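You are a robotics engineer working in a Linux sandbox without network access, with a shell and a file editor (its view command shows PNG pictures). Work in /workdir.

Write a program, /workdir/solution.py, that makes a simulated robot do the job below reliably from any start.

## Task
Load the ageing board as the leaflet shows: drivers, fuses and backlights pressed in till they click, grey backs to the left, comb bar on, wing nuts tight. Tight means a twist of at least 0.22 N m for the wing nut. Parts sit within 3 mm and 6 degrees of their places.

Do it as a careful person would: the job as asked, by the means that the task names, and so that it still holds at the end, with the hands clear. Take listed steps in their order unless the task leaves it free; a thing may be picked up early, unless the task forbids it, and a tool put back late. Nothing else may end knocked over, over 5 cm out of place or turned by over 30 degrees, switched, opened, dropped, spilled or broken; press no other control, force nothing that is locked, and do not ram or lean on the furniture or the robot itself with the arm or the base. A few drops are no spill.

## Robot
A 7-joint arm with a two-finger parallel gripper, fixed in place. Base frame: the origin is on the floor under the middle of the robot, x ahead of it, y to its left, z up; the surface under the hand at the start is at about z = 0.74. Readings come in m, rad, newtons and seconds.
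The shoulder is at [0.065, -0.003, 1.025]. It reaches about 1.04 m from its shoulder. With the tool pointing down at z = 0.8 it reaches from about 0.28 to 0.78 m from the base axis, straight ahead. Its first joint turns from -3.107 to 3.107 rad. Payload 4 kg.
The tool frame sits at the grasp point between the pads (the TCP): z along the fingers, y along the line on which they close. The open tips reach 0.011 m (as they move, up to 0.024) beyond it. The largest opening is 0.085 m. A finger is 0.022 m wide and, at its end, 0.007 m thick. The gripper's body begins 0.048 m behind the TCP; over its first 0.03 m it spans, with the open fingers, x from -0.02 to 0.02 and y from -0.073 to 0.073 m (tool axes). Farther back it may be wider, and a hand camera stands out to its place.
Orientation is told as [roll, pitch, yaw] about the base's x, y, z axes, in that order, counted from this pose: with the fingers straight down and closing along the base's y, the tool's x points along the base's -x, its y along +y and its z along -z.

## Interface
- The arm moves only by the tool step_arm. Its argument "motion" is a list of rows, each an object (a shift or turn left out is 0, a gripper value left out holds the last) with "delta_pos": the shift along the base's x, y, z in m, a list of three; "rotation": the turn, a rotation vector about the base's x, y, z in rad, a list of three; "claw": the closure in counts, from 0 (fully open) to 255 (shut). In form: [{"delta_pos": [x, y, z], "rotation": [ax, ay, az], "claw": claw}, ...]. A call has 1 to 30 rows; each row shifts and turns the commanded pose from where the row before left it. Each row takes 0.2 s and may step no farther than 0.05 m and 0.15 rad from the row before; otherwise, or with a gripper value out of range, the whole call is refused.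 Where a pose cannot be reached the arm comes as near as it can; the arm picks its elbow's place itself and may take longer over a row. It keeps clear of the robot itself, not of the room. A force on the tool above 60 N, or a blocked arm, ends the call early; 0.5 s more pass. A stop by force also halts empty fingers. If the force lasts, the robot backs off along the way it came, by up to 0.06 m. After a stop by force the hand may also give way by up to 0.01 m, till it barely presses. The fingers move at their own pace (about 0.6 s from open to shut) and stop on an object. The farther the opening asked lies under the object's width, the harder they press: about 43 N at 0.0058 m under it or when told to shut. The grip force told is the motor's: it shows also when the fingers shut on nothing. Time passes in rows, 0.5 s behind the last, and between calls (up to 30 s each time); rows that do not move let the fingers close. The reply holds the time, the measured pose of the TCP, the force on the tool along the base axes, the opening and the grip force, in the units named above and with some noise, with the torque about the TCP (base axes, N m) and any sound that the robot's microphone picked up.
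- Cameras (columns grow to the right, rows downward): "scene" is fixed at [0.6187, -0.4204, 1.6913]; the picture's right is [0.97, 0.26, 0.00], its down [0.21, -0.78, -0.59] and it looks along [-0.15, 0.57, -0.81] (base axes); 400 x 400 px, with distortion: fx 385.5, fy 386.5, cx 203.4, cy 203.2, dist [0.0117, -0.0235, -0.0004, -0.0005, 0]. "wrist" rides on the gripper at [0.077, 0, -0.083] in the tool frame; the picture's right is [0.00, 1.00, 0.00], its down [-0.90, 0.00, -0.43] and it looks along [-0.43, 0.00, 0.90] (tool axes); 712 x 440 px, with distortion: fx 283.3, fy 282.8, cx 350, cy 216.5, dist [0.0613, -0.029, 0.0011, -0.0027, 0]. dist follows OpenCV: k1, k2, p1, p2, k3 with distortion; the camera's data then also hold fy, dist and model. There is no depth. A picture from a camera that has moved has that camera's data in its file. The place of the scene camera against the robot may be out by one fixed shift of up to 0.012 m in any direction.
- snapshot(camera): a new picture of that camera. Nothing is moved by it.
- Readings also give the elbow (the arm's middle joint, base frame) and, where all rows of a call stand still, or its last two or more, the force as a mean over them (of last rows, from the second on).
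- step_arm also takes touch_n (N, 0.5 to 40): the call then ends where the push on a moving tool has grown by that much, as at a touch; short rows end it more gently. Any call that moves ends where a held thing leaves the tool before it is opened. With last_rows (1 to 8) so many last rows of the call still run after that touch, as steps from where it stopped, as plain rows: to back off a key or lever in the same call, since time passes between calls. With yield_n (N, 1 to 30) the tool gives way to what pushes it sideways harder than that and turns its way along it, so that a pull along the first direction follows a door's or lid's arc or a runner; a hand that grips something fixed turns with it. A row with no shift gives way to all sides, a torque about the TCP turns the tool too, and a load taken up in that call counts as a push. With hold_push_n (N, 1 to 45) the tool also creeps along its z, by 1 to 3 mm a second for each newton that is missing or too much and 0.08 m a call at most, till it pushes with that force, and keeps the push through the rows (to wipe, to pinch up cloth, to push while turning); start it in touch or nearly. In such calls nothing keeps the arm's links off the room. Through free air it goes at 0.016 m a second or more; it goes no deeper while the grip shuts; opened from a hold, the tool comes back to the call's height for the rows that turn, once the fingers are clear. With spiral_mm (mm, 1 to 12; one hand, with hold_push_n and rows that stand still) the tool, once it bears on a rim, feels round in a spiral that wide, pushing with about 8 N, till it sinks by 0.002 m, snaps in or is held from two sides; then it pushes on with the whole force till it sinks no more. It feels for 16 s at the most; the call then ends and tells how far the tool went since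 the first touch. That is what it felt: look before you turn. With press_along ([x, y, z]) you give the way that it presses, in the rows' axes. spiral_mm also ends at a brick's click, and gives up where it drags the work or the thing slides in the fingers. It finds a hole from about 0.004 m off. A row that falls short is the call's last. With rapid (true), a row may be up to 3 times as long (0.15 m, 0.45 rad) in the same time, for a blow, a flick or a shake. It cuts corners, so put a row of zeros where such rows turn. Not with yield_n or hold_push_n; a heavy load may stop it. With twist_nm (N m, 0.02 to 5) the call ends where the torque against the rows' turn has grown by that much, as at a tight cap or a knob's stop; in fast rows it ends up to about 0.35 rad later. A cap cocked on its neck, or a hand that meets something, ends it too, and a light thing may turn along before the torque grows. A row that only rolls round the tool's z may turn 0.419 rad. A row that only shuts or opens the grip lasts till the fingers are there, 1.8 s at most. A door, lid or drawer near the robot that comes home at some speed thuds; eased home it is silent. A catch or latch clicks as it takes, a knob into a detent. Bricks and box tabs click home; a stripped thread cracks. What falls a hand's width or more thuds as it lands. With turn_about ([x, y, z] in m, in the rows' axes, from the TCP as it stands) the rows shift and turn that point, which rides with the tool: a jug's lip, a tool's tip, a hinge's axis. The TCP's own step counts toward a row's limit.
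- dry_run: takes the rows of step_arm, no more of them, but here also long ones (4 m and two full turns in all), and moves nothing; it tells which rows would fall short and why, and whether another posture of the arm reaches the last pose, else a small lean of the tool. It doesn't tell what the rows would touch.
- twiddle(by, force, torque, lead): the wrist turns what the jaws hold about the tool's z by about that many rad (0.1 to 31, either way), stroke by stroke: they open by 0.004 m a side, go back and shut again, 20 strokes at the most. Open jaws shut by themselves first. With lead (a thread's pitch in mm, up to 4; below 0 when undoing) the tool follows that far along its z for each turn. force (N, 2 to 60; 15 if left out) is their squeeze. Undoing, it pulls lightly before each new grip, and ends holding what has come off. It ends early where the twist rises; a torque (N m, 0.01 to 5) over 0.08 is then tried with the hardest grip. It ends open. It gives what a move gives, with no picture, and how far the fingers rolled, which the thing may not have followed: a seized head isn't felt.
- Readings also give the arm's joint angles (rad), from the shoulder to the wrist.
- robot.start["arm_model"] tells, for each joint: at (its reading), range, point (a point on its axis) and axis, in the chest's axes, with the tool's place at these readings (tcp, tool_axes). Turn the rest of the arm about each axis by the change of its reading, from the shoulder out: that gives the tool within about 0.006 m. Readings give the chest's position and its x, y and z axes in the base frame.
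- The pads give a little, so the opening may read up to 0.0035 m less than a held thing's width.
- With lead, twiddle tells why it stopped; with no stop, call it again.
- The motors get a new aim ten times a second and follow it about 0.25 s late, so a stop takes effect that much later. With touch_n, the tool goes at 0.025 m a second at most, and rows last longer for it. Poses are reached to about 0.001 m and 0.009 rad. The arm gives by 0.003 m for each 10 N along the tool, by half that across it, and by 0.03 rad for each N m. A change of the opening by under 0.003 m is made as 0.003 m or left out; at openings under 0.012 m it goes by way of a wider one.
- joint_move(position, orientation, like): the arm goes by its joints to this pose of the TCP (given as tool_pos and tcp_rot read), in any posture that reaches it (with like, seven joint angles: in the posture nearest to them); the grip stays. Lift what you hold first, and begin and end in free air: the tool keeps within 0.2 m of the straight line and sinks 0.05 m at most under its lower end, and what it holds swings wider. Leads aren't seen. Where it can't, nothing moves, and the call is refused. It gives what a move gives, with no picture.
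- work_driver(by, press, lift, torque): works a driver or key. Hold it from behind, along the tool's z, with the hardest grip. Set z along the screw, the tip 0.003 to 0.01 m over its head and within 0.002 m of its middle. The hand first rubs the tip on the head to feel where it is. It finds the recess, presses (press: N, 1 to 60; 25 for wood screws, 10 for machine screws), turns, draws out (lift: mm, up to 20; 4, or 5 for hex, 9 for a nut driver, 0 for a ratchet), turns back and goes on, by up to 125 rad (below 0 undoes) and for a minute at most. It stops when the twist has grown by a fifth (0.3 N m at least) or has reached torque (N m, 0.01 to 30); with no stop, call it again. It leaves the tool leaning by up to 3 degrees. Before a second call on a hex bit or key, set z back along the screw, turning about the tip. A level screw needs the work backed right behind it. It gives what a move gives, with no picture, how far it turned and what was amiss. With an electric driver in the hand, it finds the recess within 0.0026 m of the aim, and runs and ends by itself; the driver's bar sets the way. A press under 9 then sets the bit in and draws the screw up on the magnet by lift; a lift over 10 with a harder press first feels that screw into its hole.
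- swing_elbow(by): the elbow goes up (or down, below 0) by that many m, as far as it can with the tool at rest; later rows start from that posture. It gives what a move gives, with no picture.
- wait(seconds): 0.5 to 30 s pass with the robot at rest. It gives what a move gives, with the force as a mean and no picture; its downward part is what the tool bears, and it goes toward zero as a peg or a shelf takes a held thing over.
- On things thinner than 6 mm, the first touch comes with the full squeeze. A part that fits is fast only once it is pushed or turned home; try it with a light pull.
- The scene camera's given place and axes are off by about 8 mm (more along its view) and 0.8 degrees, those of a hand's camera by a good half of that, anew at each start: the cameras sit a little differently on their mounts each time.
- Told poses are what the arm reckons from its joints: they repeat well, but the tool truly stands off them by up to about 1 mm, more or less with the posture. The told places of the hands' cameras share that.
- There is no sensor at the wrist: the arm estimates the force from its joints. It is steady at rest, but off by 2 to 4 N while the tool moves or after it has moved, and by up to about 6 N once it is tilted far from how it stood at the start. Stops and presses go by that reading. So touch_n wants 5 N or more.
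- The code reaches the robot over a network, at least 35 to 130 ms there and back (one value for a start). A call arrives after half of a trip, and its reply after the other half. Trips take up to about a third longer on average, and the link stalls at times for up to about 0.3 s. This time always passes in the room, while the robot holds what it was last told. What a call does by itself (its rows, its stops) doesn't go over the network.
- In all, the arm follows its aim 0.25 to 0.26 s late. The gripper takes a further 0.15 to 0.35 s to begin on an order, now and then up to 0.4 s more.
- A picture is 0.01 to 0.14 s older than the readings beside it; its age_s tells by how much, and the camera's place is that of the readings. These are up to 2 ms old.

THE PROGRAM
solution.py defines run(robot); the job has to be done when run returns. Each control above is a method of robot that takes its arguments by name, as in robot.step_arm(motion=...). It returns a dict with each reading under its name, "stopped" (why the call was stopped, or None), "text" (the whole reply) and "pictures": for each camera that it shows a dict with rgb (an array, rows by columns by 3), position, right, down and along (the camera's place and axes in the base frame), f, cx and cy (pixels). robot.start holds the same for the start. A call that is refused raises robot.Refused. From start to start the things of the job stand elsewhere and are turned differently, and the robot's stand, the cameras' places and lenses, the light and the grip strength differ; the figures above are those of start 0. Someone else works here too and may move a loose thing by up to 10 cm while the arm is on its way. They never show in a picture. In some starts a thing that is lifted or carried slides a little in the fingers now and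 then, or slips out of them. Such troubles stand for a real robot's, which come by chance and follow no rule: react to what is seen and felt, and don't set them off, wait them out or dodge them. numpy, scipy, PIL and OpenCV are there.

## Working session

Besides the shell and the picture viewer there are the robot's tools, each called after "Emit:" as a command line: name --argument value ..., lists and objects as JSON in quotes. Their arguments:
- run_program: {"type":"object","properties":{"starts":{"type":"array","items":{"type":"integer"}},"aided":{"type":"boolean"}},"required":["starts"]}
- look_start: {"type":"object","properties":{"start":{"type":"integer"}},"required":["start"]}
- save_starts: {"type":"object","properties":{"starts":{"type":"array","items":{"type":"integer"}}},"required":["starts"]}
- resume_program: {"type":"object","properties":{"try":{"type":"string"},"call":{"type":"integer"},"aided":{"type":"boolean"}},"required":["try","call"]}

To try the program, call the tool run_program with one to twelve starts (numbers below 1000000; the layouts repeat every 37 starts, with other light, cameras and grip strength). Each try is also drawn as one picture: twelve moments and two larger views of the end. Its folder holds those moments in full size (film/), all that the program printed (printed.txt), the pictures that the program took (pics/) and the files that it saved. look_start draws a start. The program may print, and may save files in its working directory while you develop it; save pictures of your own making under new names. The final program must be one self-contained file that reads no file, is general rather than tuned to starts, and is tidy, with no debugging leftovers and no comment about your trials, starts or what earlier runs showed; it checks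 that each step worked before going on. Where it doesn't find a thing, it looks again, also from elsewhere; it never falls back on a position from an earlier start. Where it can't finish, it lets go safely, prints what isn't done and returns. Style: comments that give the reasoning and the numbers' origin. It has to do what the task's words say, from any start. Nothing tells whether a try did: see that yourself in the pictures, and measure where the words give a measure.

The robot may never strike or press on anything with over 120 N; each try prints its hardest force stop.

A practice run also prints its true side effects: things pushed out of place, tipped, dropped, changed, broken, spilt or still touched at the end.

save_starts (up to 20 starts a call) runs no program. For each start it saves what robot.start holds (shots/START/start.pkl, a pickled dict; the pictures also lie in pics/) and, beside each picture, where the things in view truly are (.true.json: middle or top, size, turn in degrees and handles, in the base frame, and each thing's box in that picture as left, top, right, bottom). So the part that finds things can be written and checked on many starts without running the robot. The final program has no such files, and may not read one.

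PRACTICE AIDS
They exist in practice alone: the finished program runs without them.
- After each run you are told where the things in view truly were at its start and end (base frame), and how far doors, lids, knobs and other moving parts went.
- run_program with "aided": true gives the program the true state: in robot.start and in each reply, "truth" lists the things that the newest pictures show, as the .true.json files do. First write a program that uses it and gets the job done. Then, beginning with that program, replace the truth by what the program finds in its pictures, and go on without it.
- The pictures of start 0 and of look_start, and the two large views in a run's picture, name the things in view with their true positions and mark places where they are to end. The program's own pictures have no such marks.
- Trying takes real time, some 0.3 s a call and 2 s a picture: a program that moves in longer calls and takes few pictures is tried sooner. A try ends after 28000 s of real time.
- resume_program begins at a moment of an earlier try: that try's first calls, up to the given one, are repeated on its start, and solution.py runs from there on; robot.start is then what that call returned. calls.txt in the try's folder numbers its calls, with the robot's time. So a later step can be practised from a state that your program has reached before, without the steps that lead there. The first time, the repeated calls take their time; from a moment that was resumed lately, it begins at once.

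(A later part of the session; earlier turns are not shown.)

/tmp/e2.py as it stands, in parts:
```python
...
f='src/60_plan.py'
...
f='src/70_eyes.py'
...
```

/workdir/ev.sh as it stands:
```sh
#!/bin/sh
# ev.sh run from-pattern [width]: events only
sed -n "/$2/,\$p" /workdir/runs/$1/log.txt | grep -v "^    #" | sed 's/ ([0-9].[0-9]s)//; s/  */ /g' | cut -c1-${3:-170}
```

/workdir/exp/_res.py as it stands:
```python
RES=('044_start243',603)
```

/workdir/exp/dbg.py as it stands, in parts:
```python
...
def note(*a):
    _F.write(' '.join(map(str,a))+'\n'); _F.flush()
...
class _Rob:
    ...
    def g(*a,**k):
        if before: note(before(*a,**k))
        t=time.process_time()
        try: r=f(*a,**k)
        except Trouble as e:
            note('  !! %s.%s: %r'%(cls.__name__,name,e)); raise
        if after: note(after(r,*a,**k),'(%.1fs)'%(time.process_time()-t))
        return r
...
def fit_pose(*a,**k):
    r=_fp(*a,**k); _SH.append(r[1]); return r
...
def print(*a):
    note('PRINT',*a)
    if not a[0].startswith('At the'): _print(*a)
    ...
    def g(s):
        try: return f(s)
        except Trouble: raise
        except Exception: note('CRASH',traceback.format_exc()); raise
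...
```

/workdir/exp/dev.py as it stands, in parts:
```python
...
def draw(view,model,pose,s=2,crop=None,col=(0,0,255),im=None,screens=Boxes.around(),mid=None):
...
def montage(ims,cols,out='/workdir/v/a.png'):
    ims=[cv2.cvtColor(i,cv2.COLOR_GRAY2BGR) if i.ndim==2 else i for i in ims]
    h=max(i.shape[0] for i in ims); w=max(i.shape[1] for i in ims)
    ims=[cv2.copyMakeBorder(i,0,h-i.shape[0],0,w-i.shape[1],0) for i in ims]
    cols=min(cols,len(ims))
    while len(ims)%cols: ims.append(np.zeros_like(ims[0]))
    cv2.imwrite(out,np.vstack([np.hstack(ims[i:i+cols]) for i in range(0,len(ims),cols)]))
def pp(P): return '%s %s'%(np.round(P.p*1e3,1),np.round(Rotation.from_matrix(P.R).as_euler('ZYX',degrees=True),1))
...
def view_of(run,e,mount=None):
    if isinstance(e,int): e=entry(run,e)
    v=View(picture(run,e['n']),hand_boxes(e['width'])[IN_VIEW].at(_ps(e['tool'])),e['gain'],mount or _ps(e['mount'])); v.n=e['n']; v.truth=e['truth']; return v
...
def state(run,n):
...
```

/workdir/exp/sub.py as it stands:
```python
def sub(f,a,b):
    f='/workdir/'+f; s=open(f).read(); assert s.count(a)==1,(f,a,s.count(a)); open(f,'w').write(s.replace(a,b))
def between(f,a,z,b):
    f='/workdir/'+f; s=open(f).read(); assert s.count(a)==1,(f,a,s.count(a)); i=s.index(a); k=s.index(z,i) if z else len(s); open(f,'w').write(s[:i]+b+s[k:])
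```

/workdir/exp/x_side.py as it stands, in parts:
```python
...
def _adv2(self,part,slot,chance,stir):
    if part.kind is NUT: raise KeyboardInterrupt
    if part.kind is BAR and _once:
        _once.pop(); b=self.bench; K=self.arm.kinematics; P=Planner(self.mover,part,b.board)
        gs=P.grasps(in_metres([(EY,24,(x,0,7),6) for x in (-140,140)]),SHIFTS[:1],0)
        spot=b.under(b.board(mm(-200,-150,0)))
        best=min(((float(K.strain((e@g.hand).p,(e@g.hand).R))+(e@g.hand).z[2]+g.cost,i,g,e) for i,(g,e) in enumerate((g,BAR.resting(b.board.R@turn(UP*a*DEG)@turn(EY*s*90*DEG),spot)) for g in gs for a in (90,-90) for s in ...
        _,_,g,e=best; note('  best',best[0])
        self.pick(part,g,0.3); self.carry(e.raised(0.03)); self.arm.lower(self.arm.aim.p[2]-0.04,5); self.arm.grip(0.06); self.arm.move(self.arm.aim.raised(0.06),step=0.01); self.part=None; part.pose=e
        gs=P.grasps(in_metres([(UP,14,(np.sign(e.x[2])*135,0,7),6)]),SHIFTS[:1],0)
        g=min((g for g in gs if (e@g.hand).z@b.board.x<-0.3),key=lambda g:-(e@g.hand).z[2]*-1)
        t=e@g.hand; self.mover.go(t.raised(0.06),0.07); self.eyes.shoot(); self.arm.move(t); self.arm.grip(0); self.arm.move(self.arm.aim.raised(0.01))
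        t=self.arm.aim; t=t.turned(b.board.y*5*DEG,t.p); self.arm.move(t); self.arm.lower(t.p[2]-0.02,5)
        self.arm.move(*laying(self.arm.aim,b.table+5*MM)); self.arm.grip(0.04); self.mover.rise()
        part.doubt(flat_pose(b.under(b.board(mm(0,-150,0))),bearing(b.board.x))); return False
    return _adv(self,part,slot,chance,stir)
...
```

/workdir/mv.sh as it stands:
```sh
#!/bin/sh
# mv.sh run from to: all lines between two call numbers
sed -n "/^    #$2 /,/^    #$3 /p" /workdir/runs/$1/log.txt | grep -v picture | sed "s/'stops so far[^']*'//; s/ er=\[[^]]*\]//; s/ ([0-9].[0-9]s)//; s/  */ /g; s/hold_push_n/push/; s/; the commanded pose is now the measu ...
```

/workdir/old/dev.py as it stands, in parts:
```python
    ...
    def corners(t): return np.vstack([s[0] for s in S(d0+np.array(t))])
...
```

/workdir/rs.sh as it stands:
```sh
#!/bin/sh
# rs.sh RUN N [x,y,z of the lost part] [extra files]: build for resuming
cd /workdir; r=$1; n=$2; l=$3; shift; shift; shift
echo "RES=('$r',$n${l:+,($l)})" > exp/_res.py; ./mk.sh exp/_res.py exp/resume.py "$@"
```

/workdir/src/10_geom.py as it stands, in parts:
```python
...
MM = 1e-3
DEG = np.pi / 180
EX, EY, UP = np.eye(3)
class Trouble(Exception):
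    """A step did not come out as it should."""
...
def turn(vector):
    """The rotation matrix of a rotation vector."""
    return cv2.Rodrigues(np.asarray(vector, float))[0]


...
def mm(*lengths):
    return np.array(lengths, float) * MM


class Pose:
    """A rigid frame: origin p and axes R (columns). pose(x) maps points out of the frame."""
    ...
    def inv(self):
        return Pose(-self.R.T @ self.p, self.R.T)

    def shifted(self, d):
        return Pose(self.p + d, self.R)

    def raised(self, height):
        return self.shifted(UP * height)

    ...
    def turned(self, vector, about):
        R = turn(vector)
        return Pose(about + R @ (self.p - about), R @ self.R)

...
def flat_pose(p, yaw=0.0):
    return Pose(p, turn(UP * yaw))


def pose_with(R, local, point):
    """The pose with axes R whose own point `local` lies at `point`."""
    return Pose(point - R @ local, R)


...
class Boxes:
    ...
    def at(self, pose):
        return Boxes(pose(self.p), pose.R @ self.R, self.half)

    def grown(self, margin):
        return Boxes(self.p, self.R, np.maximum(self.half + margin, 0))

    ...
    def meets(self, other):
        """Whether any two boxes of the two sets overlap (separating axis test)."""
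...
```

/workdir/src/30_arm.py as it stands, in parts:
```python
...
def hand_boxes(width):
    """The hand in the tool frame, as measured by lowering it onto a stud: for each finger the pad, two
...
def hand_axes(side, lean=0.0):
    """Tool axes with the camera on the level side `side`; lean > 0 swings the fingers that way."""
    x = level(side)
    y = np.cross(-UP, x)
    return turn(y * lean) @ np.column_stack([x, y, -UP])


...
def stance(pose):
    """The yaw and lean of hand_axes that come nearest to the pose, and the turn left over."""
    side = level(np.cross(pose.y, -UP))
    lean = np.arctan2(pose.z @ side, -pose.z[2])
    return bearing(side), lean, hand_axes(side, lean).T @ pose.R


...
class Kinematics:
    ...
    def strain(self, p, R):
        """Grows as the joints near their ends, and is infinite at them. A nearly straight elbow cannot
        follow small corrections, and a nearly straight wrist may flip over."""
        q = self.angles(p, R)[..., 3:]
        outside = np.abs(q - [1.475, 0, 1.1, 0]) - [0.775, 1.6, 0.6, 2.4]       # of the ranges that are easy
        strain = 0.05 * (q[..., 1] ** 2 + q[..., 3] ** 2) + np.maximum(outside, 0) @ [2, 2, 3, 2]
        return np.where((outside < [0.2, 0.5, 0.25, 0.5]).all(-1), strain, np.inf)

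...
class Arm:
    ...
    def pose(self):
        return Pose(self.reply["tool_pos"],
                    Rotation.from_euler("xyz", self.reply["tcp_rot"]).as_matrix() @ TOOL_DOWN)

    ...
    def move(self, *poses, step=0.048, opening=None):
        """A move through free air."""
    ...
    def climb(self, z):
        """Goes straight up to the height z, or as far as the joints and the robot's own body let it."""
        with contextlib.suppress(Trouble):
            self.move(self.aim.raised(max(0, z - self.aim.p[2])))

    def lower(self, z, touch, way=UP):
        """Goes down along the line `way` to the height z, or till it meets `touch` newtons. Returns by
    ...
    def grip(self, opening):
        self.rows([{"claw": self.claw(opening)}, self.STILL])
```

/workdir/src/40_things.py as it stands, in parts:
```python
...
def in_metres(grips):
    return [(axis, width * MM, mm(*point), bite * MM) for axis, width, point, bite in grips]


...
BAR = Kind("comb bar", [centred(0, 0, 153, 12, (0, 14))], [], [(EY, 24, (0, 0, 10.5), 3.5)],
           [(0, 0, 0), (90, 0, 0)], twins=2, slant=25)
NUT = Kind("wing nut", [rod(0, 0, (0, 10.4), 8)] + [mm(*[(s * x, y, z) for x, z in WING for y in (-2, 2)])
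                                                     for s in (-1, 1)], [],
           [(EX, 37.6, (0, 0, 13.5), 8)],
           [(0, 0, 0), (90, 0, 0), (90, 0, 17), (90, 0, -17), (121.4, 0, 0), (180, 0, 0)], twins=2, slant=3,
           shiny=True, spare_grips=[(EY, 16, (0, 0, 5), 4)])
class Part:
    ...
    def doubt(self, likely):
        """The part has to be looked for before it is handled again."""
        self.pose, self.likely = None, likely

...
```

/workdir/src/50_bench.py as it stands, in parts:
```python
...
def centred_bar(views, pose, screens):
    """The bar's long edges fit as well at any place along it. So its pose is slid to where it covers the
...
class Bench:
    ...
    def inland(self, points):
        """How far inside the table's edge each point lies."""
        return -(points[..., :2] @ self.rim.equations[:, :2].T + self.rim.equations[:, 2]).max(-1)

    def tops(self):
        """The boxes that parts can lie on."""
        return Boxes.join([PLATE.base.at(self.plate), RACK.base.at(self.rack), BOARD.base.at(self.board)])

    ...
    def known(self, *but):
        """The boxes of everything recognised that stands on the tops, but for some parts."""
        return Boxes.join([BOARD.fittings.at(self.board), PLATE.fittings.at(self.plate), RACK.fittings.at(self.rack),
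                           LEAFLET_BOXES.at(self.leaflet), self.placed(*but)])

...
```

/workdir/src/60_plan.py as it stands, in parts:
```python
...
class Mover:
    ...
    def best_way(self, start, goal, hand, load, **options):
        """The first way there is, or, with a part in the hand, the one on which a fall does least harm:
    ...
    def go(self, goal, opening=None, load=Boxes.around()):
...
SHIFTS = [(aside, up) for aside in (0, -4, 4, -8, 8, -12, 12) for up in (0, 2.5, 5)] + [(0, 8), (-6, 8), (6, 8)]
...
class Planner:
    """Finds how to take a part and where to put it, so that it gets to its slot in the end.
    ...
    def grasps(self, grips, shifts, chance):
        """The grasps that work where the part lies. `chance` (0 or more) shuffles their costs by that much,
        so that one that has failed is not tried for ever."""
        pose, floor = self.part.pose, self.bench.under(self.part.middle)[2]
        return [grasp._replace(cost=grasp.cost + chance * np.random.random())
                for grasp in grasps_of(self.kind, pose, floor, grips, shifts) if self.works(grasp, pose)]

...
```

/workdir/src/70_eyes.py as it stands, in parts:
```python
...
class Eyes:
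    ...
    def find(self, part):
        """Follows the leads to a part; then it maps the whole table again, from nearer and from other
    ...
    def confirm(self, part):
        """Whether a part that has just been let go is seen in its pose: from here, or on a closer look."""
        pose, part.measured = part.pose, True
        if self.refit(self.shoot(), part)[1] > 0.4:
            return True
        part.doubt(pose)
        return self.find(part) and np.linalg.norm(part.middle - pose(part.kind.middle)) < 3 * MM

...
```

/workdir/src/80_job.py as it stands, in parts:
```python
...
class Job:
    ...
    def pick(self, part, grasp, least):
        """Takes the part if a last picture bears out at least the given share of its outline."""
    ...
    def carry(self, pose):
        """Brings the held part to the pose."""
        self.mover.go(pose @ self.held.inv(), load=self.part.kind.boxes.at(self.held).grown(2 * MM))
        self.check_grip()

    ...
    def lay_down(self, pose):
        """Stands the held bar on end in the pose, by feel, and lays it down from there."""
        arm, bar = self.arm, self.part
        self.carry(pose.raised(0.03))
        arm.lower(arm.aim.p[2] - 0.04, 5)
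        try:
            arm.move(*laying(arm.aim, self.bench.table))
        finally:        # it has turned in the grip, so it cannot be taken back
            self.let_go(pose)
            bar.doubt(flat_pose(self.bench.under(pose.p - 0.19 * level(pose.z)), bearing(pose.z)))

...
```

```bash
cd /workdir && cat > /tmp/e.py <<'EOF'
exec(open('/workdir/exp/sub.py').read())
sub('src/80_job.py','''        arm.lower(arm.aim.p[2] - 0.04, 5)
''','''        if not 2 * MM < arm.lower(arm.aim.p[2] - 0.045, 5) < 0.03:
            raise Trouble("the comb bar does not hang in the fingers as it should")
''')
sub('exp/x_side.py','for a in (90,-90)','for a in range(0,360,30)')
sub('exp/x_side.py',"if (e@g.hand).z@b.board.x<-0.3),key=lambda g:-(e@g.hand).z[2]*-1)","if stance(e@g.hand)[1]>0.3),key=lambda g:(e@g.hand).z[2])")
sub('exp/x_side.py',"t=self.arm.aim; t=t.turned(b.board.y*5*DEG,t.p); self.arm.move(t);","t=self.arm.aim; t=Pose(b.board(mm(130,-150,0))*[1,1,0]+UP*t.p[2],hand_axes(-b.board.x,stance(t)[1]+5*DEG)); self.mover.go(t.raised(0.01),load=BAR.boxes.at(g.hand.inv()));")
sub('exp/x_side.py',"_once.pop(); ","_once.pop(); self.mover.go(Pose(part.middle+0.06*UP,hand_axes(part.middle))); part.doubt(part.pose); self.eyes.find(part); ")
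EOF
python /tmp/e.py; ./rs.sh 044_start243 603 "" exp/x_side.py
```

```text
(no output)
```

Emit:
resume_program --try "044_start243" --call 603

```text
start 243: the program ran to its end; ended at 1236 s after 46 calls; force stops 0; side effects: none; picture: runs/048_start243/film.png
truly, at the start (base frame, m): blue comb bar middle [0.322, 0.214, 0.747], turned -32.0 degrees; silver spacer tube middle [0.719, 0.132, 0.785], turned -45.0 degrees; silver spacer tube middle [0.776, 0.076, 0.785], turned -45.0 degrees; white plug-in backlight middle [0.247, 0.489, 0.786], turned -45.0 degrees; white plug-in backlight middle [0.255, 0.586, 0.786], turned -45.0 degrees; white plug-in backlight middle [0.241, 0.388, 0.786], turned -45.0 degrees; green plug-in backlight middle [0.149, 0.48, 0.786], turned -45.0 degrees; green plug-in backlight middle [0.347, 0.494, 0.786], turned -45.0 degrees; green plug-in backlight middle [0.201, 0.535, 0.786], turned -45.0 degrees; orange plug-in backlight middle [0.301, 0.54, 0.786], turned -45.0 degrees; orange plug-in backlight middle [0.294, 0.441, 0.786], turned -45.0 degrees; orange plug-in backlight middle [0.195, 0.434, 0.786], turned -45.0 degrees; green driver block middle [0.665, -0.171, 0.747], turned -67.0 degrees; orange driver block middle [0.702, -0.133, 0.747], turned 12.0 degrees; white driver block middle [0.902, 0.019, 0.747], turned -10.0 degrees; purple fuse middle [0.633, 0.067, 0.757], turned -45.0 degrees
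truly, at the end (base frame, m): blue comb bar middle [0.502, 0.288, 0.851], turned -45.0 degrees; silver spacer tube middle [0.402, 0.388, 0.803], turned -24.0 degrees; silver spacer tube middle [0.6, 0.19, 0.803], turned -75.0 degrees; white plug-in backlight middle [0.446, 0.344, 0.806], turned -45.0 degrees; white plug-in backlight middle [0.464, 0.325, 0.806], turned -45.0 degrees; white plug-in backlight middle [0.427, 0.362, 0.806], turned -45.0 degrees; green plug-in backlight middle [0.501, 0.288, 0.806], turned -45.0 degrees; green plug-in backlight middle [0.482, 0.307, 0.806], turned -45.0 degrees; green plug-in backlight middle [0.519, 0.27, 0.807], turned -45.0 degrees; orange plug-in backlight middle [0.574, 0.215, 0.806], turned -45.0 degrees; orange plug-in backlight middle [0.537, 0.251, 0.806], turned -45.0 degrees; orange plug-in backlight middle [0.555, 0.233, 0.806], turned -45.0 degrees; green driver block middle [0.449, 0.261, 0.779], turned -45.0 degrees; orange driver block middle [0.504, 0.206, 0.779], turned -45.0 degrees; white driver block middle [0.394, 0.316, 0.779], turned -45.0 degrees; purple fuse middle [0.419, 0.291, 0.775], turned -45.0 degrees
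Not done: left wing nut, right wing nut
```

```bash
cd /workdir && ./ev.sh 048_start243 "== " 200 | head -70
```

```text
== white driver
== comb bar
 examine for blue comb bar at [322. 213. 747.]
 match #3 blue comb bar g=1 n=0 score 0.78 [322.4 213.2 739.8] [-31.7 -0. 0. ] 
 match #3 blue comb bar g=6 n=521 score 0.78 [322.4 213.2 739.8] [148.3 0. -0. ] 
 match #3 blue comb bar g=106 n=0 score 0.79 [322.4 213.2 739.8] [148.3 0. -0. ] 
 ENTER blue comb bar [322.4 213.2 739.8] [148.3 0. -0. ]
 best -0.17201963369706788
 refit #9 comb bar share 0.59 moved [14.4 -8.8 -0.3] rot [ 0.1 0.2 -0.1] 
 !! Job.pick: Trouble('the comb bar is not where it was')
PRINT At the comb bar: the comb bar is not where it was.
 recovered likely [322.4 213.2 739.8] [148.3 0. -0. ]
 examine for blue comb bar at [322. 213. 747.]
 match #13 blue comb bar g=1 n=0 score 0.78 [322.6 213.3 739.7] [148.3 -0. -0. ] 
 match #13 blue comb bar g=6 n=520 score 0.78 [322.6 213.3 739.7] [148.3 -0. -0. ] 
 match #13 blue comb bar g=106 n=0 score 0.78 [322.6 213.3 739.7] [148.3 -0. -0. ] 
 ENTER blue comb bar [322.6 213.3 739.7] [148.3 -0. -0. ]
 plan comb bar w=24/34 d=5.7 yaw -65 lean -10 roll 0 -> HOME yaw -75 lean -10 at [501. 288. 843.] tilt 0
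 refit #19 comb bar share 1.00 moved [-0.5 -0. -0.2] rot [-0. -0.1 -0. ] 
 in_hand #28 foot d(tool)=[0. 0. 0.] rot [0. 0. 0.] share 
 board_near #28 d=[-0.1 -0.1 -0.3]
 line_up tool home [501.3 287.9 875.9]
 sink True d=[0.2 0.8 1.3]
 seat comb bar True d=[0.8 0.3 0.2]
 push 2 F=[-0.04 -0.51 5.36] 
 push 2 F=[-1.17 -0.73 2.88] 
 touch 0.2
 touch -0.2
 refit #45 comb bar share 0.93 moved [ 0.9 -0.4 -0.2] rot [ 0.3 -0.3 -0. ] 
 loaded (13.9s)
== left wing nut
PRINT Not done: left wing nut, right wing nut
END cpu 14
```

```bash
cd /workdir && cat > /tmp/v.py <<'EOF'
exec(open('/workdir/exp/dev.py').read())
ims=[]
P=flat_pose(mm(322.4,213.2,739.8),148.3*DEG)
for run,n in (('048_start243',9),('047_start243',5),('047_start243',7),('047_start243',17)):
    v=view_of(run,n); ims.append(draw(v,BAR.model,P,1))
montage(ims,2)
EOF
python /tmp/v.py; ./mv.sh 047_start243 4 22
```

```text
 #4 12 t=1152 p=[139.4 326. 822.1] e=[-0. -0. 0.7] F=[-0.47 -0.2 1.88] w=28.8 
 refit #5 comb bar share 0.72 moved [-10.4 6.8 -0.2] rot [-0.2 -0.3 -0. ] 
 #6 4 t=1153 p=[128.8 333.2 820.7] e=[-0.2 0.2 0.4] F=[-0.27 -1.09 1.06] w=28.8 
 refit #7 comb bar share 0.69 moved [ 0.5 -0.5 -0.2] rot [-0.2 -0.3 0. ] 
 #8 6 t=1155 p=[193. 293.4 799.5] e=[-0.1 0.2 0.3] F=[ 0.38 -1.68 -0.24] w=28.8 
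 #9 4 t=1157 p=[192.7 293.5 789.2] e=[-0.4 0.3 -0. ] F=[ 0.91 -1.2 0.99] w=28.8 
 #10 7{'touch_n': 12} t=1159 p=[193.2 293.5 765.1] e=[0.1 0.3 0.9] F=[ 1.1 -2. 2.9] w=28.8 
 #11 2 t=1160 p=[192.8 293.5 765.5] e=[-0.3 0.3 1.3] F=[ 1.56 -2.06 3.1 ] w=24.0 
 #12 6 t=1162 p=[192.4 292.8 799.9] e=[-0.7 -0.4 0.7] F=[ 1.27 -1.54 -0.67] w=24.0 
 !! Mover.go: Trouble('there is no clear way for the hand')
PRINT At the comb bar: there is no clear way for the hand.
 #13 2 t=1165 p=[192.4 292.9 799.5] e=[-0.5 -0.3 0.1] F=[ 0.21 -1.77 -0.67] w=24.0 
 #14 4 t=1166 p=[192.1 293.4 809.1] e=[-0.8 0.2 -0.3] F=[ 0.12 -2.38 -1.88] w=24.0 
 #15 4 t=1168 p=[192.5 293.8 815.1] e=[-0.2 0.4 -0.4] F=[-0.43 -1.58 -1.95] w=24.0 
 #16 4 t=1169 p=[192.6 293.4 805.4] e=[-0.1 -0. -0.1] F=[ 0.75 -0.63 -0.08] w=24.0 
 #in
 in_hand #17 foot d(tool)=[0. 0. 0.] rot [0. 0. 0.] share 
 #18 4 t=1171 p=[192.5 293.5 797.9] e=[-0.2 0.1 0.4] F=[ 0.14 -2.84 -0.44] w=24.0 
 #19 10{'touch_n': 7} t=1173 p=[192.7 292.7 765.5] e=[ 0. -0.7 7. ] F=[-0.4 -1.2 1.9] w=24.0 ['touch']
 sink True d=[-0. -0.7 -0. ]
 #20 2 t=1174 p=[192.4 293.6 765.5] e=[-0.3 0.2 0. ] F=[ 0.1 -1.32 1.8 ] w=29.4 
 #21 6 t=1176 p=[193. 293.3 800.7] e=[ 0.3 -0.1 0.2] F=[ 0.31 -2.04 1.32] w=29.4 
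 recovered likely [312.5 219.4 739.3] [-31.7 -0.7 0. ]
 examine for blue comb bar at [312. 219. 746.]
 #22 12 t=1179 p=[163.7 273.2 848.1] e=[ 0.2 0.5 -0.1] F=[0.06 0.51 1.78] w=85.1 
```

View /workdir/v/a.png

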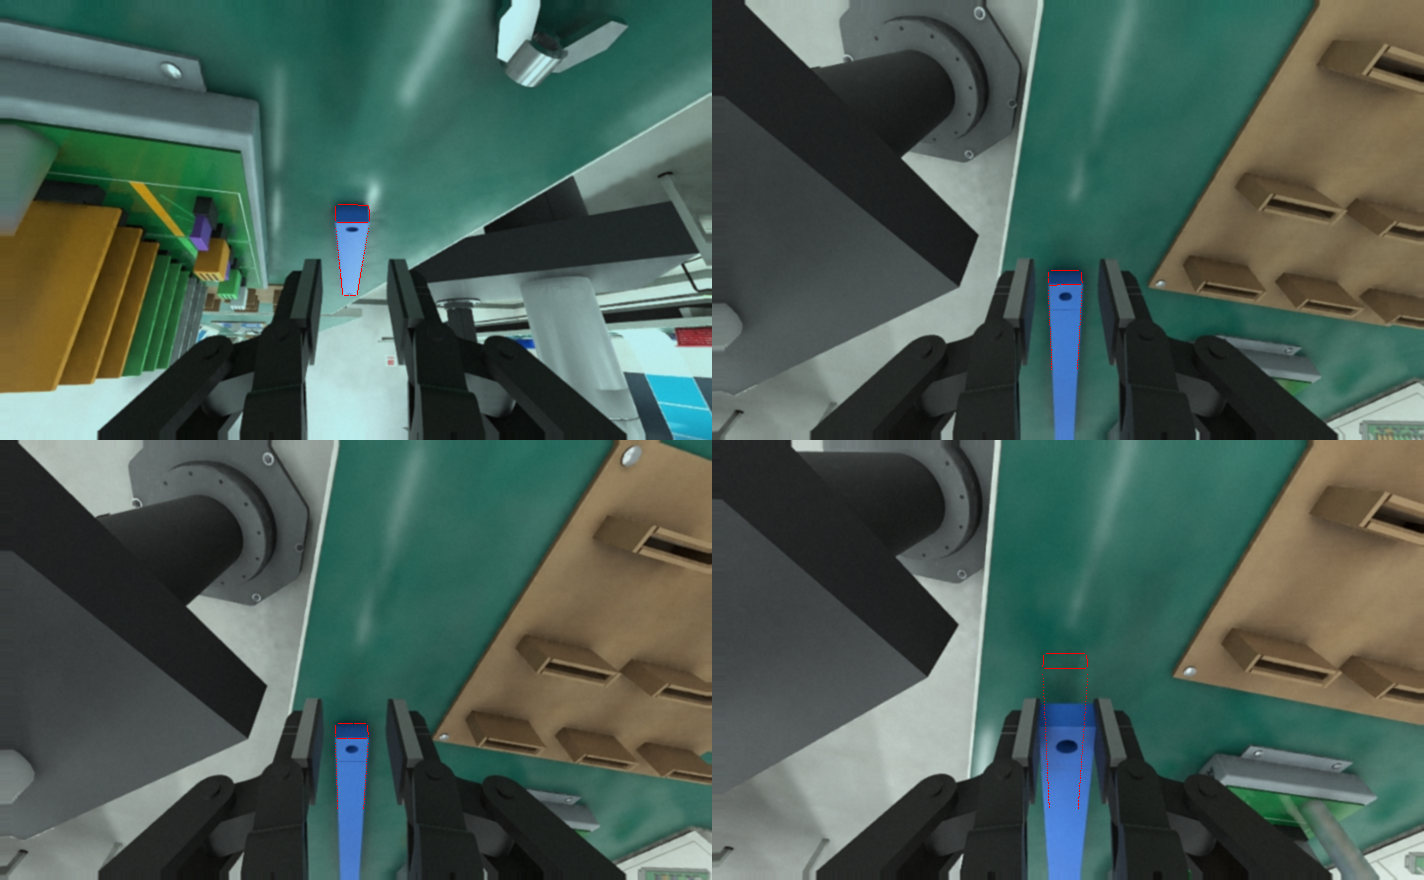

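```bash
cd /workdir && cat > /tmp/e.py <<'EOF'
exec(open('/workdir/exp/sub.py').read())
between('src/70_eyes.py','''        pivot, axes, swing, leans = kind.middle''','''    def confirm(''','''        pivot, axes, swing, guesses = kind.middle, np.eye(3), (0.3, 0.3, 0.7), [pose]
        if kind is BAR:
            guesses.append(centred_bar([view], pose, screens))
        elif kind.play and not part.measured:
            pivot, axes, swing = np.zeros(3), pose.R, (kind.play / 2, 0.1, 1)
            guesses += [pose @ Pose(R=turn(EX * lean * kind.play * DEG)) for lean in (-1, 1)]
        return max((fit_pose([view], kind.model, guess, (1.5, 1.5, 0.4), swing, (8, 5, 3, 2), pivot, axes,
                             screens=screens) for guess in guesses), key=lambda f: f[1])

''')
EOF
python /tmp/e.py; ./rs.sh 044_start243 603 "" exp/x_side.py
```

```text
(no output)
```

Emit:
resume_program --try "044_start243" --call 603

```text
start 243: the program ran to its end; ended at 1365 s after 107 calls; force stops 0; side effects: none; picture: runs/049_start243/film.png
truly, at the start (base frame, m): blue comb bar middle [0.322, 0.214, 0.747], turned -32.0 degrees; silver spacer tube middle [0.719, 0.132, 0.785], turned -45.0 degrees; silver spacer tube middle [0.776, 0.076, 0.785], turned -45.0 degrees; white plug-in backlight middle [0.247, 0.489, 0.786], turned -45.0 degrees; white plug-in backlight middle [0.255, 0.586, 0.786], turned -45.0 degrees; white plug-in backlight middle [0.241, 0.388, 0.786], turned -45.0 degrees; green plug-in backlight middle [0.149, 0.48, 0.786], turned -45.0 degrees; green plug-in backlight middle [0.347, 0.494, 0.786], turned -45.0 degrees; green plug-in backlight middle [0.201, 0.535, 0.786], turned -45.0 degrees; orange plug-in backlight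 middle [0.301, 0.54, 0.786], turned -45.0 degrees; orange plug-in backlight middle [0.294, 0.441, 0.786], turned -45.0 degrees; orange plug-in backlight middle [0.195, 0.434, 0.786], turned -45.0 degrees; green driver block middle [0.665, -0.171, 0.747], turned -67.0 degrees; orange driver block middle [0.702, -0.133, 0.747], turned 12.0 degrees; white driver block middle [0.902, 0.019, 0.747], turned -10.0 degrees; purple fuse middle [0.633, 0.067, 0.757], turned -45.0 degrees
truly, at the end (base frame, m): blue comb bar middle [0.501, 0.289, 0.851], turned 135.0 degrees; silver spacer tube middle [0.402, 0.388, 0.803], turned -24.0 degrees; silver spacer tube middle [0.6, 0.19, 0.803], turned -75.0 degrees; white plug-in backlight middle [0.446, 0.344, 0.806], turned -45.0 degrees; white plug-in backlight middle [0.464, 0.325, 0.806], turned -45.0 degrees; white plug-in backlight middle [0.427, 0.362, 0.806], turned -45.0 degrees; green plug-in backlight middle [0.5, 0.288, 0.806], turned -45.0 degrees; green plug-in backlight middle [0.482, 0.307, 0.806], turned -45.0 degrees; green plug-in backlight middle [0.519, 0.27, 0.806], turned -45.0 degrees; orange plug-in backlight middle [0.574, 0.215, 0.806], turned -45.0 degrees; orange plug-in backlight middle [0.537, 0.251, 0.806], turned -45.0 degrees; orange plug-in backlight middle [0.555, 0.233, 0.806], turned -45.0 degrees; green driver block middle [0.449, 0.261, 0.779], turned -45.0 degrees; orange driver block middle [0.504, 0.206, 0.779], turned -45.0 degrees; white driver block middle [0.394, 0.316, 0.779], turned -45.0 degrees; purple fuse middle [0.419, 0.291, 0.775], turned -45.0 degrees
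Not done: left wing nut, right wing nut
```

```bash
cd /workdir && ./ev.sh 049_start243 "== " 200 | head -70
```

```text
== white driver
== comb bar
 examine for blue comb bar at [322. 213. 747.]
 match #3 blue comb bar g=1 n=0 score 0.78 [322.4 213.3 739.7] [-31.7 0. 0. ] 
 match #3 blue comb bar g=6 n=522 score 0.77 [322.4 213.3 739.7] [148.3 -0. -0. ] 
 match #3 blue comb bar g=106 n=0 score 0.78 [322.4 213.3 739.7] [148.3 -0. -0. ] 
 ENTER blue comb bar [322.4 213.3 739.7] [148.3 -0. -0. ]
 best -0.1717830069856246
 refit #9 comb bar share 0.96 moved [-0.2 0.2 -0.2] rot [ 0. 0. -0.] 
 !! Mover.go: Trouble('the arm does not reach')
PRINT At the comb bar: the arm does not reach.
 recovered likely [238.9 317.6 892.8] [-101.5 89.9 -26.5]
 examine for blue comb bar at [241. 311. 893.]
 match #35 blue comb bar g=1 n=0 score -0.70 [ 244.2 302.9 1216.2] [163.1 89.6 62.1] 
 match #35 blue comb bar g=6 n=274 score 0.91 [282.3 162.3 753.8] [ 101.8 -0. -180. ] 
 ENTER blue comb bar [282.3 162.3 753.8] [ 101.8 -0. -180. ]
 plan comb bar w=24/30 d=8.2 yaw -82 lean -40 roll 0 -> stage yaw -55 lean 55 at [501. 65. 893.] tilt 85
 refit #45 comb bar share 1.00 moved [-0.4 0.5 0.1] rot [ 0.1 0. -0.2] 
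 laid down
 examine for blue comb bar at [367. 199. 747.]
 match #61 blue comb bar g=1 n=0 score 0.87 [367.9 198.9 739.8] [-45. -0. 0.] 
 ENTER blue comb bar [367.9 198.9 739.8] [-45. -0. 0.]
 plan comb bar w=24/34 d=5.3 yaw -73 lean -10 roll 0 -> HOME yaw -75 lean -10 at [501. 288. 843.] tilt 0
 refit #67 comb bar share 1.00 moved [-0.2 0.1 -0.2] rot [-0. -0.1 -0. ] 
 !! Job.pick: Trouble('the comb bar is not in the fingers as it should be')
PRINT At the comb bar: the comb bar is not in the fingers as it should be.
 recovered likely [367.7 199. 739.6] [-45. -0.1 0. ]
 examine for blue comb bar at [368. 199. 747.]
 match #75 blue comb bar g=1 n=0 score -0.70 [644.9 -89.4 761.3] [-45.7 -3.2 -5. ] 
 match #75 blue comb bar g=6 n=568 score 0.45 [313.1 143.4 748.6] [135.4 -0.2 32.1] 
 match #75 blue comb bar g=106 n=0 score 0.85 [318. 146.4 739.8] [-44.5 0. 0. ] 
 ENTER blue comb bar [318. 146.4 739.8] [-44.5 0. 0. ]
 plan comb bar w=24/34 d=4.9 yaw -69 lean -15 roll -0 -> HOME yaw -75 lean -15 at [501. 288. 843.] tilt 0
 refit #81 comb bar share 1.00 moved [-0.3 -0. -0.2] rot [-0. -0. -0.1] 
 in_hand #90 foot d(tool)=[0. 0. 0.] rot [0. 0. 0.] share 
 board_near #90 d=[ 0.1 0.2 -0.2]
 line_up tool home [501.5 288.2 876.6]
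 sink True d=[0.2 0.2 1.5]
 seat comb bar True d=[ 0.3 0.1 -0.2]
 push 2 F=[-1.14 -0.94 2.92] 
 touch 0.1
 touch -0.1
 refit #106 comb bar share 0.91 moved [ 0.6 -0.1 -0.1] rot [ 0.2 -0.3 0. ] 
 loaded (21.9s)
== left wing nut
PRINT Not done: left wing nut, right wing nut
END cpu 22
```

```bash
cd /workdir && ./mv.sh 049_start243 14 34; grep -n "out of reach" runs/049_start243/log.txt | cut -c1-500
```

```text
 #14 6 t=1171 p=[447.3 136. 801.1] e=[ 0.1 -0.1 0.1] F=[ 1.76 2.3 -2.75] w=24.0 
 #15 4 t=1173 p=[447.6 136. 821.2] e=[ 0.4 -0.1 0.2] F=[ 1.3 1.95 -1.87] w=24.0 
 #16 15 t=1177 p=[561.8 54.4 929.2] e=[ 0.4 0.1 -0.4] F=[ 0.11 0.54 -2.34] w=24.0 
 #17 15 t=1180 p=[ 641.6 100.2 1018.2] e=[-0.1 -0.2 -0. ] F=[-0.36 -1.97 -0.58] w=24.0 
 #18 15 t=1184 p=[ 528.4 225.3 1076.3] e=[-0.1 -0.4 -0.5] F=[ 0.4 -0.29 -0.03] w=24.0 
 #19 swing q=[-0.09 0.34 -0.4 1.5 -0.33 1.07 1.13]
 #20 14 t=1189 p=[ 245.3 292.9 1098.8] e=[-0.5 0.3 -0.9] F=[ 0.89 1.79 -0.07] w=24.0 
 #21 4 t=1190 p=[ 245.9 292.3 1068.9] e=[ 0.1 -0.3 -0.8] F=[ 0.66 1.64 -1.54] w=24.0 
 #22 11{'touch_n': 5} t=1193 p=[ 245.8 293. 1039.5] e=[0. 0.5 9.9] F=[-0.8 1.7 0.5] w=24.0 ['touch']
 #23 2 t=1194 p=[ 246. 292.8 1039.6] e=[0.2 0.3 0.1] F=[-0.53 1.62 0.49] w=59.5 ['heard: thud']
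 #24 10 t=1197 p=[ 246. 292.4 1099.7] e=[ 0.2 -0.1 0.2] F=[0.01 1.7 0.68] w=59.5 
 #25 10 t=1200 p=[ 336.5 346.7 1104.2] e=[ 0. -0.2 0.2] F=[ 0.37 -0.31 2.53] w=69.4 
 #26 10 t=1204 p=[ 239.8 311.3 1108.3] e=[ 0. 0.5 -0.2] F=[-0.58 -2.34 2.38] w=69.4 
 #28 5 t=1205 p=[ 239.9 311.2 1048.8] e=[0.1 0.4 0.3] F=[-0.37 -1.59 0.66] w=69.4 
 #29 2 t=1207 p=[ 239.9 311.2 1048.9] e=[0.1 0.3 0.3] F=[-0.54 -1.77 1.05] w=0.0 
 #30 4 t=1209 p=[ 239.9 310.7 1058.2] e=[ 0.1 -0.2 -0.4] F=[-0.37 -2.08 1.45] w=0.0 
 #31 11 t=1213 p=[ 240.4 310.9 1219. ] e=[ 0.6 0. -179.5] F=[ 0. -1.9 2.1] w=0.0 ["out of reach, : row 4 (row 4: the arm would meet the robot's body; short by 0.009 m and 0.0 rad)"]
 !! Mover.go: Trouble('the arm does not reach')
PRINT At the comb bar: the arm does not reach.
 #32 6 t=1215 p=[ 240.1 310.7 1254.1] e=[-0.3 -0. 0.1] F=[-1.64 -2.65 1.17] w=0.0 
 recovered likely [238.9 317.6 892.8] [-101.5 89.9 -26.5]
 examine for blue comb bar at [241. 311. 893.]
 #33 12 t=1218 p=[ 100.8 303.2 1026.9] e=[-0.4 -0.6 0.6] F=[ 0.04 -1.47 1.17] w=84.8 
 #34 swing q=[-0.27 0.23 -2.05 2.05 0.47 1.07 -1.06]
40:    #31 11 t=1213 p=[ 240.4  310.9 1219. ] e=[   0.6    0.  -179.5] er=[0.2 0.1 0.2] F=[ 0.  -1.9  2.1] Tz=-0.09 w=0.0 ["out of reach, approached as far as the arm can: row 4 (row 4: the arm would meet the robot's body; short by 0.009 m and 0.0 rad)"]
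```

```bash
cd /workdir && cat > exp/x_side.py <<'EOF'
_adv=Job.advance; _once=[1]
def side_plan(self,part):
    b=self.bench; K=self.arm.kinematics; P=Planner(self.mover,part,b.board); opts=[]
    for g in P.grasps(in_metres([(EY,24,(x,0,7),6) for x in (-140,140)]),SHIFTS[:1],0):
        for a,s,x in itertools.product(range(0,360,10),(1,-1),(450,500)):
            R=b.board.R@turn(UP*a*DEG)@turn(EX*s*90*DEG)
            e=pose_with(R,mm(np.sign(g.hand.p[0])*140,0,7),b.board(mm(x,-272,-9.5))); t=e@g.hand
            if b.inland(e.p)>0.03 and b.inland(hand_boxes(0.03).at(t).corners()).max()<-0.006 and not BAR.boxes.at(e).grown(0.01).meets(b.tops()+b.known(part)):
                opts.append((float(K.strain(t.p,t.R))+g.cost,len(opts),g,e))
    return min(opts)
def _adv2(self,part,slot,chance,stir):
    if part.kind is NUT: raise KeyboardInterrupt
    if part.kind is BAR and _once:
        _once.pop(); c,_,g,e=side_plan(self,part); note('  best',c)
        self.pick(part,g,0.3); self.carry(e.raised(0.03)); self.arm.lower(self.arm.aim.p[2]-0.03,5); self.arm.grip(0.05)
        self.arm.move(self.arm.aim.shifted(-0.04*self.arm.aim.z),step=0.01); self.arm.climb(self.bench.table+0.15); self.part=None; part.doubt(e); return False
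    return _adv(self,part,slot,chance,stir)
Job.advance=_adv2
_w=Job.work
def _w2(s):
    try: _w(s)
    except KeyboardInterrupt: pass
Job.work=_w2
EOF
cat > /tmp/v.py <<'EOF'
exec(open('/workdir/exp/dev.py').read()); exec(open('/workdir/exp/x_side.py').read())
j=state('044_start245',524); p=[p for p in j.bench.parts if p.kind is BAR][0]
c,n,g,e=side_plan(j,p); t=e@g.hand; print(c,n,pp(e),t.z,t.y,stance(t)[:2])
w=j.mover.best_way((p.pose@g.hand).raised(0.035),t.raised(0.03),hand_boxes(0.024)+BAR.boxes.at(g.hand.inv()),BAR.boxes.at(g.hand.inv())); print(w and len(w))
EOF
python /tmp/v.py; ./rs.sh 044_start245 524 "" exp/x_side.py
```

```text
0.3623832808506592 25 [ 786.2 -228.7  751.7] [-15.    0.1  90. ] [ 0.574  0.819 -0.001] [-0.001 -0.001 -1.   ] (-1.1559081383961984, np.float64(-1.5685634376220081))
39
```

Emit:
resume_program --try "044_start245" --call 524

```text
start 245: the program ran to its end; ended at 1198 s after 156 calls; force stops 0; side effects: none; picture: runs/050_start245/film.png
truly, at the start (base frame, m): blue comb bar middle [0.352, 0.22, 0.747], turned 128.0 degrees; silver spacer tube middle [0.754, 0.168, 0.785], turned -45.0 degrees; silver spacer tube middle [0.811, 0.111, 0.785], turned -45.0 degrees; white plug-in backlight middle [0.282, 0.524, 0.786], turned -45.0 degrees; white plug-in backlight middle [0.291, 0.621, 0.786], turned -45.0 degrees; white plug-in backlight middle [0.277, 0.423, 0.786], turned -45.0 degrees; green plug-in backlight middle [0.185, 0.515, 0.786], turned -45.0 degrees; green plug-in backlight middle [0.383, 0.529, 0.786], turned -45.0 degrees; green plug-in backlight middle [0.236, 0.57, 0.786], turned -45.0 degrees; orange plug-in backlight middle [0.337, 0.575, 0.786], turned -45.0 degrees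; orange plug-in backlight middle [0.33, 0.476, 0.786], turned -45.0 degrees; orange plug-in backlight middle [0.231, 0.469, 0.786], turned -45.0 degrees; green driver block middle [0.453, 0.229, 0.747], turned -170.0 degrees; orange driver block middle [0.627, 0.081, 0.751], turned -30.0 degrees; white driver block middle [0.515, 0.052, 0.747], turned -87.0 degrees; purple fuse middle [0.668, 0.102, 0.757], turned -45.0 degrees
truly, at the end (base frame, m): blue comb bar middle [0.537, 0.324, 0.851], turned 135.0 degrees; silver spacer tube middle [0.437, 0.422, 0.803], turned -45.0 degrees; silver spacer tube middle [0.635, 0.225, 0.803], turned -75.0 degrees; white plug-in backlight middle [0.481, 0.379, 0.807], turned -45.0 degrees; white plug-in backlight middle [0.499, 0.361, 0.806], turned -45.0 degrees; white plug-in backlight middle [0.462, 0.397, 0.807], turned -45.0 degrees; green plug-in backlight middle [0.536, 0.323, 0.806], turned -45.0 degrees; green plug-in backlight middle [0.518, 0.342, 0.806], turned -45.0 degrees; green plug-in backlight middle [0.554, 0.305, 0.806], turned -45.0 degrees; orange plug-in backlight middle [0.609, 0.25, 0.806], turned -45.0 degrees; orange plug-in backlight middle [0.572, 0.287, 0.806], turned -45.0 degrees; orange plug-in backlight middle [0.591, 0.268, 0.806], turned -45.0 degrees; green driver block middle [0.484, 0.296, 0.779], turned -45.0 degrees; orange driver block middle [0.54, 0.241, 0.779], turned -45.0 degrees; white driver block middle [0.429, 0.351, 0.779], turned -45.0 degrees; purple fuse middle [0.454, 0.326, 0.775], turned -45.0 degrees
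Not done: left wing nut, right wing nut
```

```bash
cd /workdir && ./ev.sh 050_start245 "== " 200 | head -70
```

```text
== white driver
== comb bar
 best 0.36345933299214433
 refit #5 comb bar share 1.00 moved [ 0.2 0.1 -0.5] rot [ 0. 0. -0.] 
 examine for blue comb bar at [ 784. -235. 752.]
 match #25 blue comb bar g=1 n=0 score 0.92 [ 786.3 -229.9 751.7] [-15.1 -0. 90. ] 
 ENTER blue comb bar [ 786.3 -229.9 751.7] [-15.1 -0. 90. ]
 plan comb bar w=14/20 d=5.0 yaw 2 lean 20 roll 0 -> stage yaw 110 lean 27 at [421. 209. 749.] tilt 45
 refit #31 comb bar share 0.91 moved [-0. -0.1 0.1] rot [0. 0. 0.] 
 !! Mover.go: Trouble('there is no clear way for the hand')
 !! Job.set_down: Trouble('there is no clear way for the hand')
PRINT At the comb bar: there is no clear way for the hand.
 in_hand #40 foot d(tool)=[0. 0. 0.] rot [0. 0. 0.] share 
 sink True d=[ 0.2 0. -0.2]
 recovered likely [ 786.3 -230. 751.8] [-15. 0. 90.]
 examine for blue comb bar at [ 785. -237. 752.]
 match #46 blue comb bar g=1 n=0 score 0.91 [ 786.6 -229.7 751.8] [-15. 0. 90.] 
 ENTER blue comb bar [ 786.6 -229.7 751.8] [-15. 0. 90.]
 plan comb bar w=14/20 d=5.0 yaw 2 lean 20 roll 0 -> stage yaw 110 lean 27 at [421. 209. 749.] tilt 45
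 refit #52 comb bar share 0.00 moved [0.3 1.1 0. ] rot [-0. -0. 0.2] 
 !! Job.pick: Trouble('the comb bar is not where it was')
PRINT At the comb bar: the comb bar is not where it was.
 recovered likely [ 786.6 -229.7 751.8] [-15. 0. 90.]
 examine for blue comb bar at [ 785. -236. 752.]
 match #55 blue comb bar g=1 n=0 score -0.70 [1117.7 -323.1 758.1] [-15.8 -1.1 88.7] 
 match #55 blue comb bar g=6 n=367 score 0.87 [ 785.2 -146.3 751.8] [-13.2 0. 90. ] 
 ENTER blue comb bar [ 785.2 -146.3 751.8] [-13.2 0. 90. ]
 plan comb bar w=14/20 d=5.5 yaw -2 lean 15 roll -0 -> stage yaw 117 lean 21 at [449. 152. 749.] tilt 45
 refit #61 comb bar share 0.92 moved [-0.1 -0.2 0.2] rot [-0. -0.1 0. ] 
 !! Mover.go: Trouble('there is no clear way for the hand')
 !! Job.set_down: Trouble('there is no clear way for the hand')
PRINT At the comb bar: there is no clear way for the hand.
 in_hand #70 foot d(tool)=[0. 0. 0.] rot [0. 0. 0.] share 
 sink True d=[ 0. -0.1 -0.3]
 recovered likely [ 785.2 -146.5 752. ] [-13.2 -0. 90. ]
 examine for blue comb bar at [ 784. -153. 752.]
 match #76 blue comb bar g=1 n=0 score 0.89 [ 785.4 -146.6 751.8] [-13.3 0. 90. ] 
 ENTER blue comb bar [ 785.4 -146.6 751.8] [-13.3 0. 90. ]
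 plan comb bar w=14/20 d=5.0 yaw -2 lean 20 roll -0 -> stage yaw 110 lean 27 at [421. 209. 749.] tilt 45
 refit #82 comb bar share 0.92 moved [-0. -0.1 0.2] rot [-0. -0.1 -0. ] 
 !! Mover.go: Trouble('there is no clear way for the hand')
 !! Job.set_down: Trouble('there is no clear way for the hand')
PRINT At the comb bar: there is no clear way for the hand.
 in_hand #91 foot d(tool)=[0. 0. 0.] rot [0. 0. 0.] share 
 sink True d=[ 0.4 0.3 -0.3]
 recovered likely [ 785.4 -146.8 751.9] [-13.3 -0.1 90. ]
 examine for blue comb bar at [ 784. -154. 752.]
 match #97 blue comb bar g=1 n=0 score 0.90 [ 785.9 -146.6 751.8] [-13.3 0. 90. ] 
 ENTER blue comb bar [ 785.9 -146.6 751.8] [-13.3 0. 90. ]
 plan comb bar w=14/20 d=5.6 yaw -2 lean 10 roll -0 -> stage yaw -71 lean 14 at [400. 188. 749.] tilt 45
 refit #103 comb bar share 0.92 moved [-0. -0.2 0.1] rot [-0. -0. -0.] 
 in_hand #112 foot d(tool)=[0. 0. 0.] rot [0. 0. 0.] share 
 sink True d=[-0.1 0.1 -0.2]
 examine for blue comb bar at [396. 184. 753.]
 match #120 blue comb bar g=1 n=0 score -0.07 [400.1 187. 736.7] [-44.9 -0. 64.9] 
 match #120 blue comb bar g=6 n=495 score 0.95 [402.5 190.6 739.8] [135.1 0. 0. ] 
 ENTER blue comb bar [402.5 190.6 739.8] [135.1 0. 0. ]
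 plan comb bar w=24/34 d=4.7 yaw 110 lean -20 roll 0 -> HOME yaw -76 lean -20 at [536. 324. 843.] tilt 0
 refit #127 comb bar share 1.00 moved [ 0.5 0.1 -0.2] rot [-0.1 -0. -0.1] 
 in_hand #138 foot d(tool)=[0. 0. 0.] rot [0. 0. 0.] share 
 board_near #138 d=[-0.4 -0.4 -0.2]
 line_up tool home [536.7 322.9 876.2]
 sink True d=[-0.1 0.5 3.2]
 seat comb bar True d=[-0. 0.1 0.4]
 push 2 F=[-3.09 1.84 4.76] 
 push 2 F=[-3.79 1.7 2.97] 
 touch 0.2
 touch -0.2
 refit #155 comb bar share 0.98 moved [ 0.5 -0.3 -0.2] rot [ 0.4 -0.4 0. ] 
 loaded (14.6s)
```

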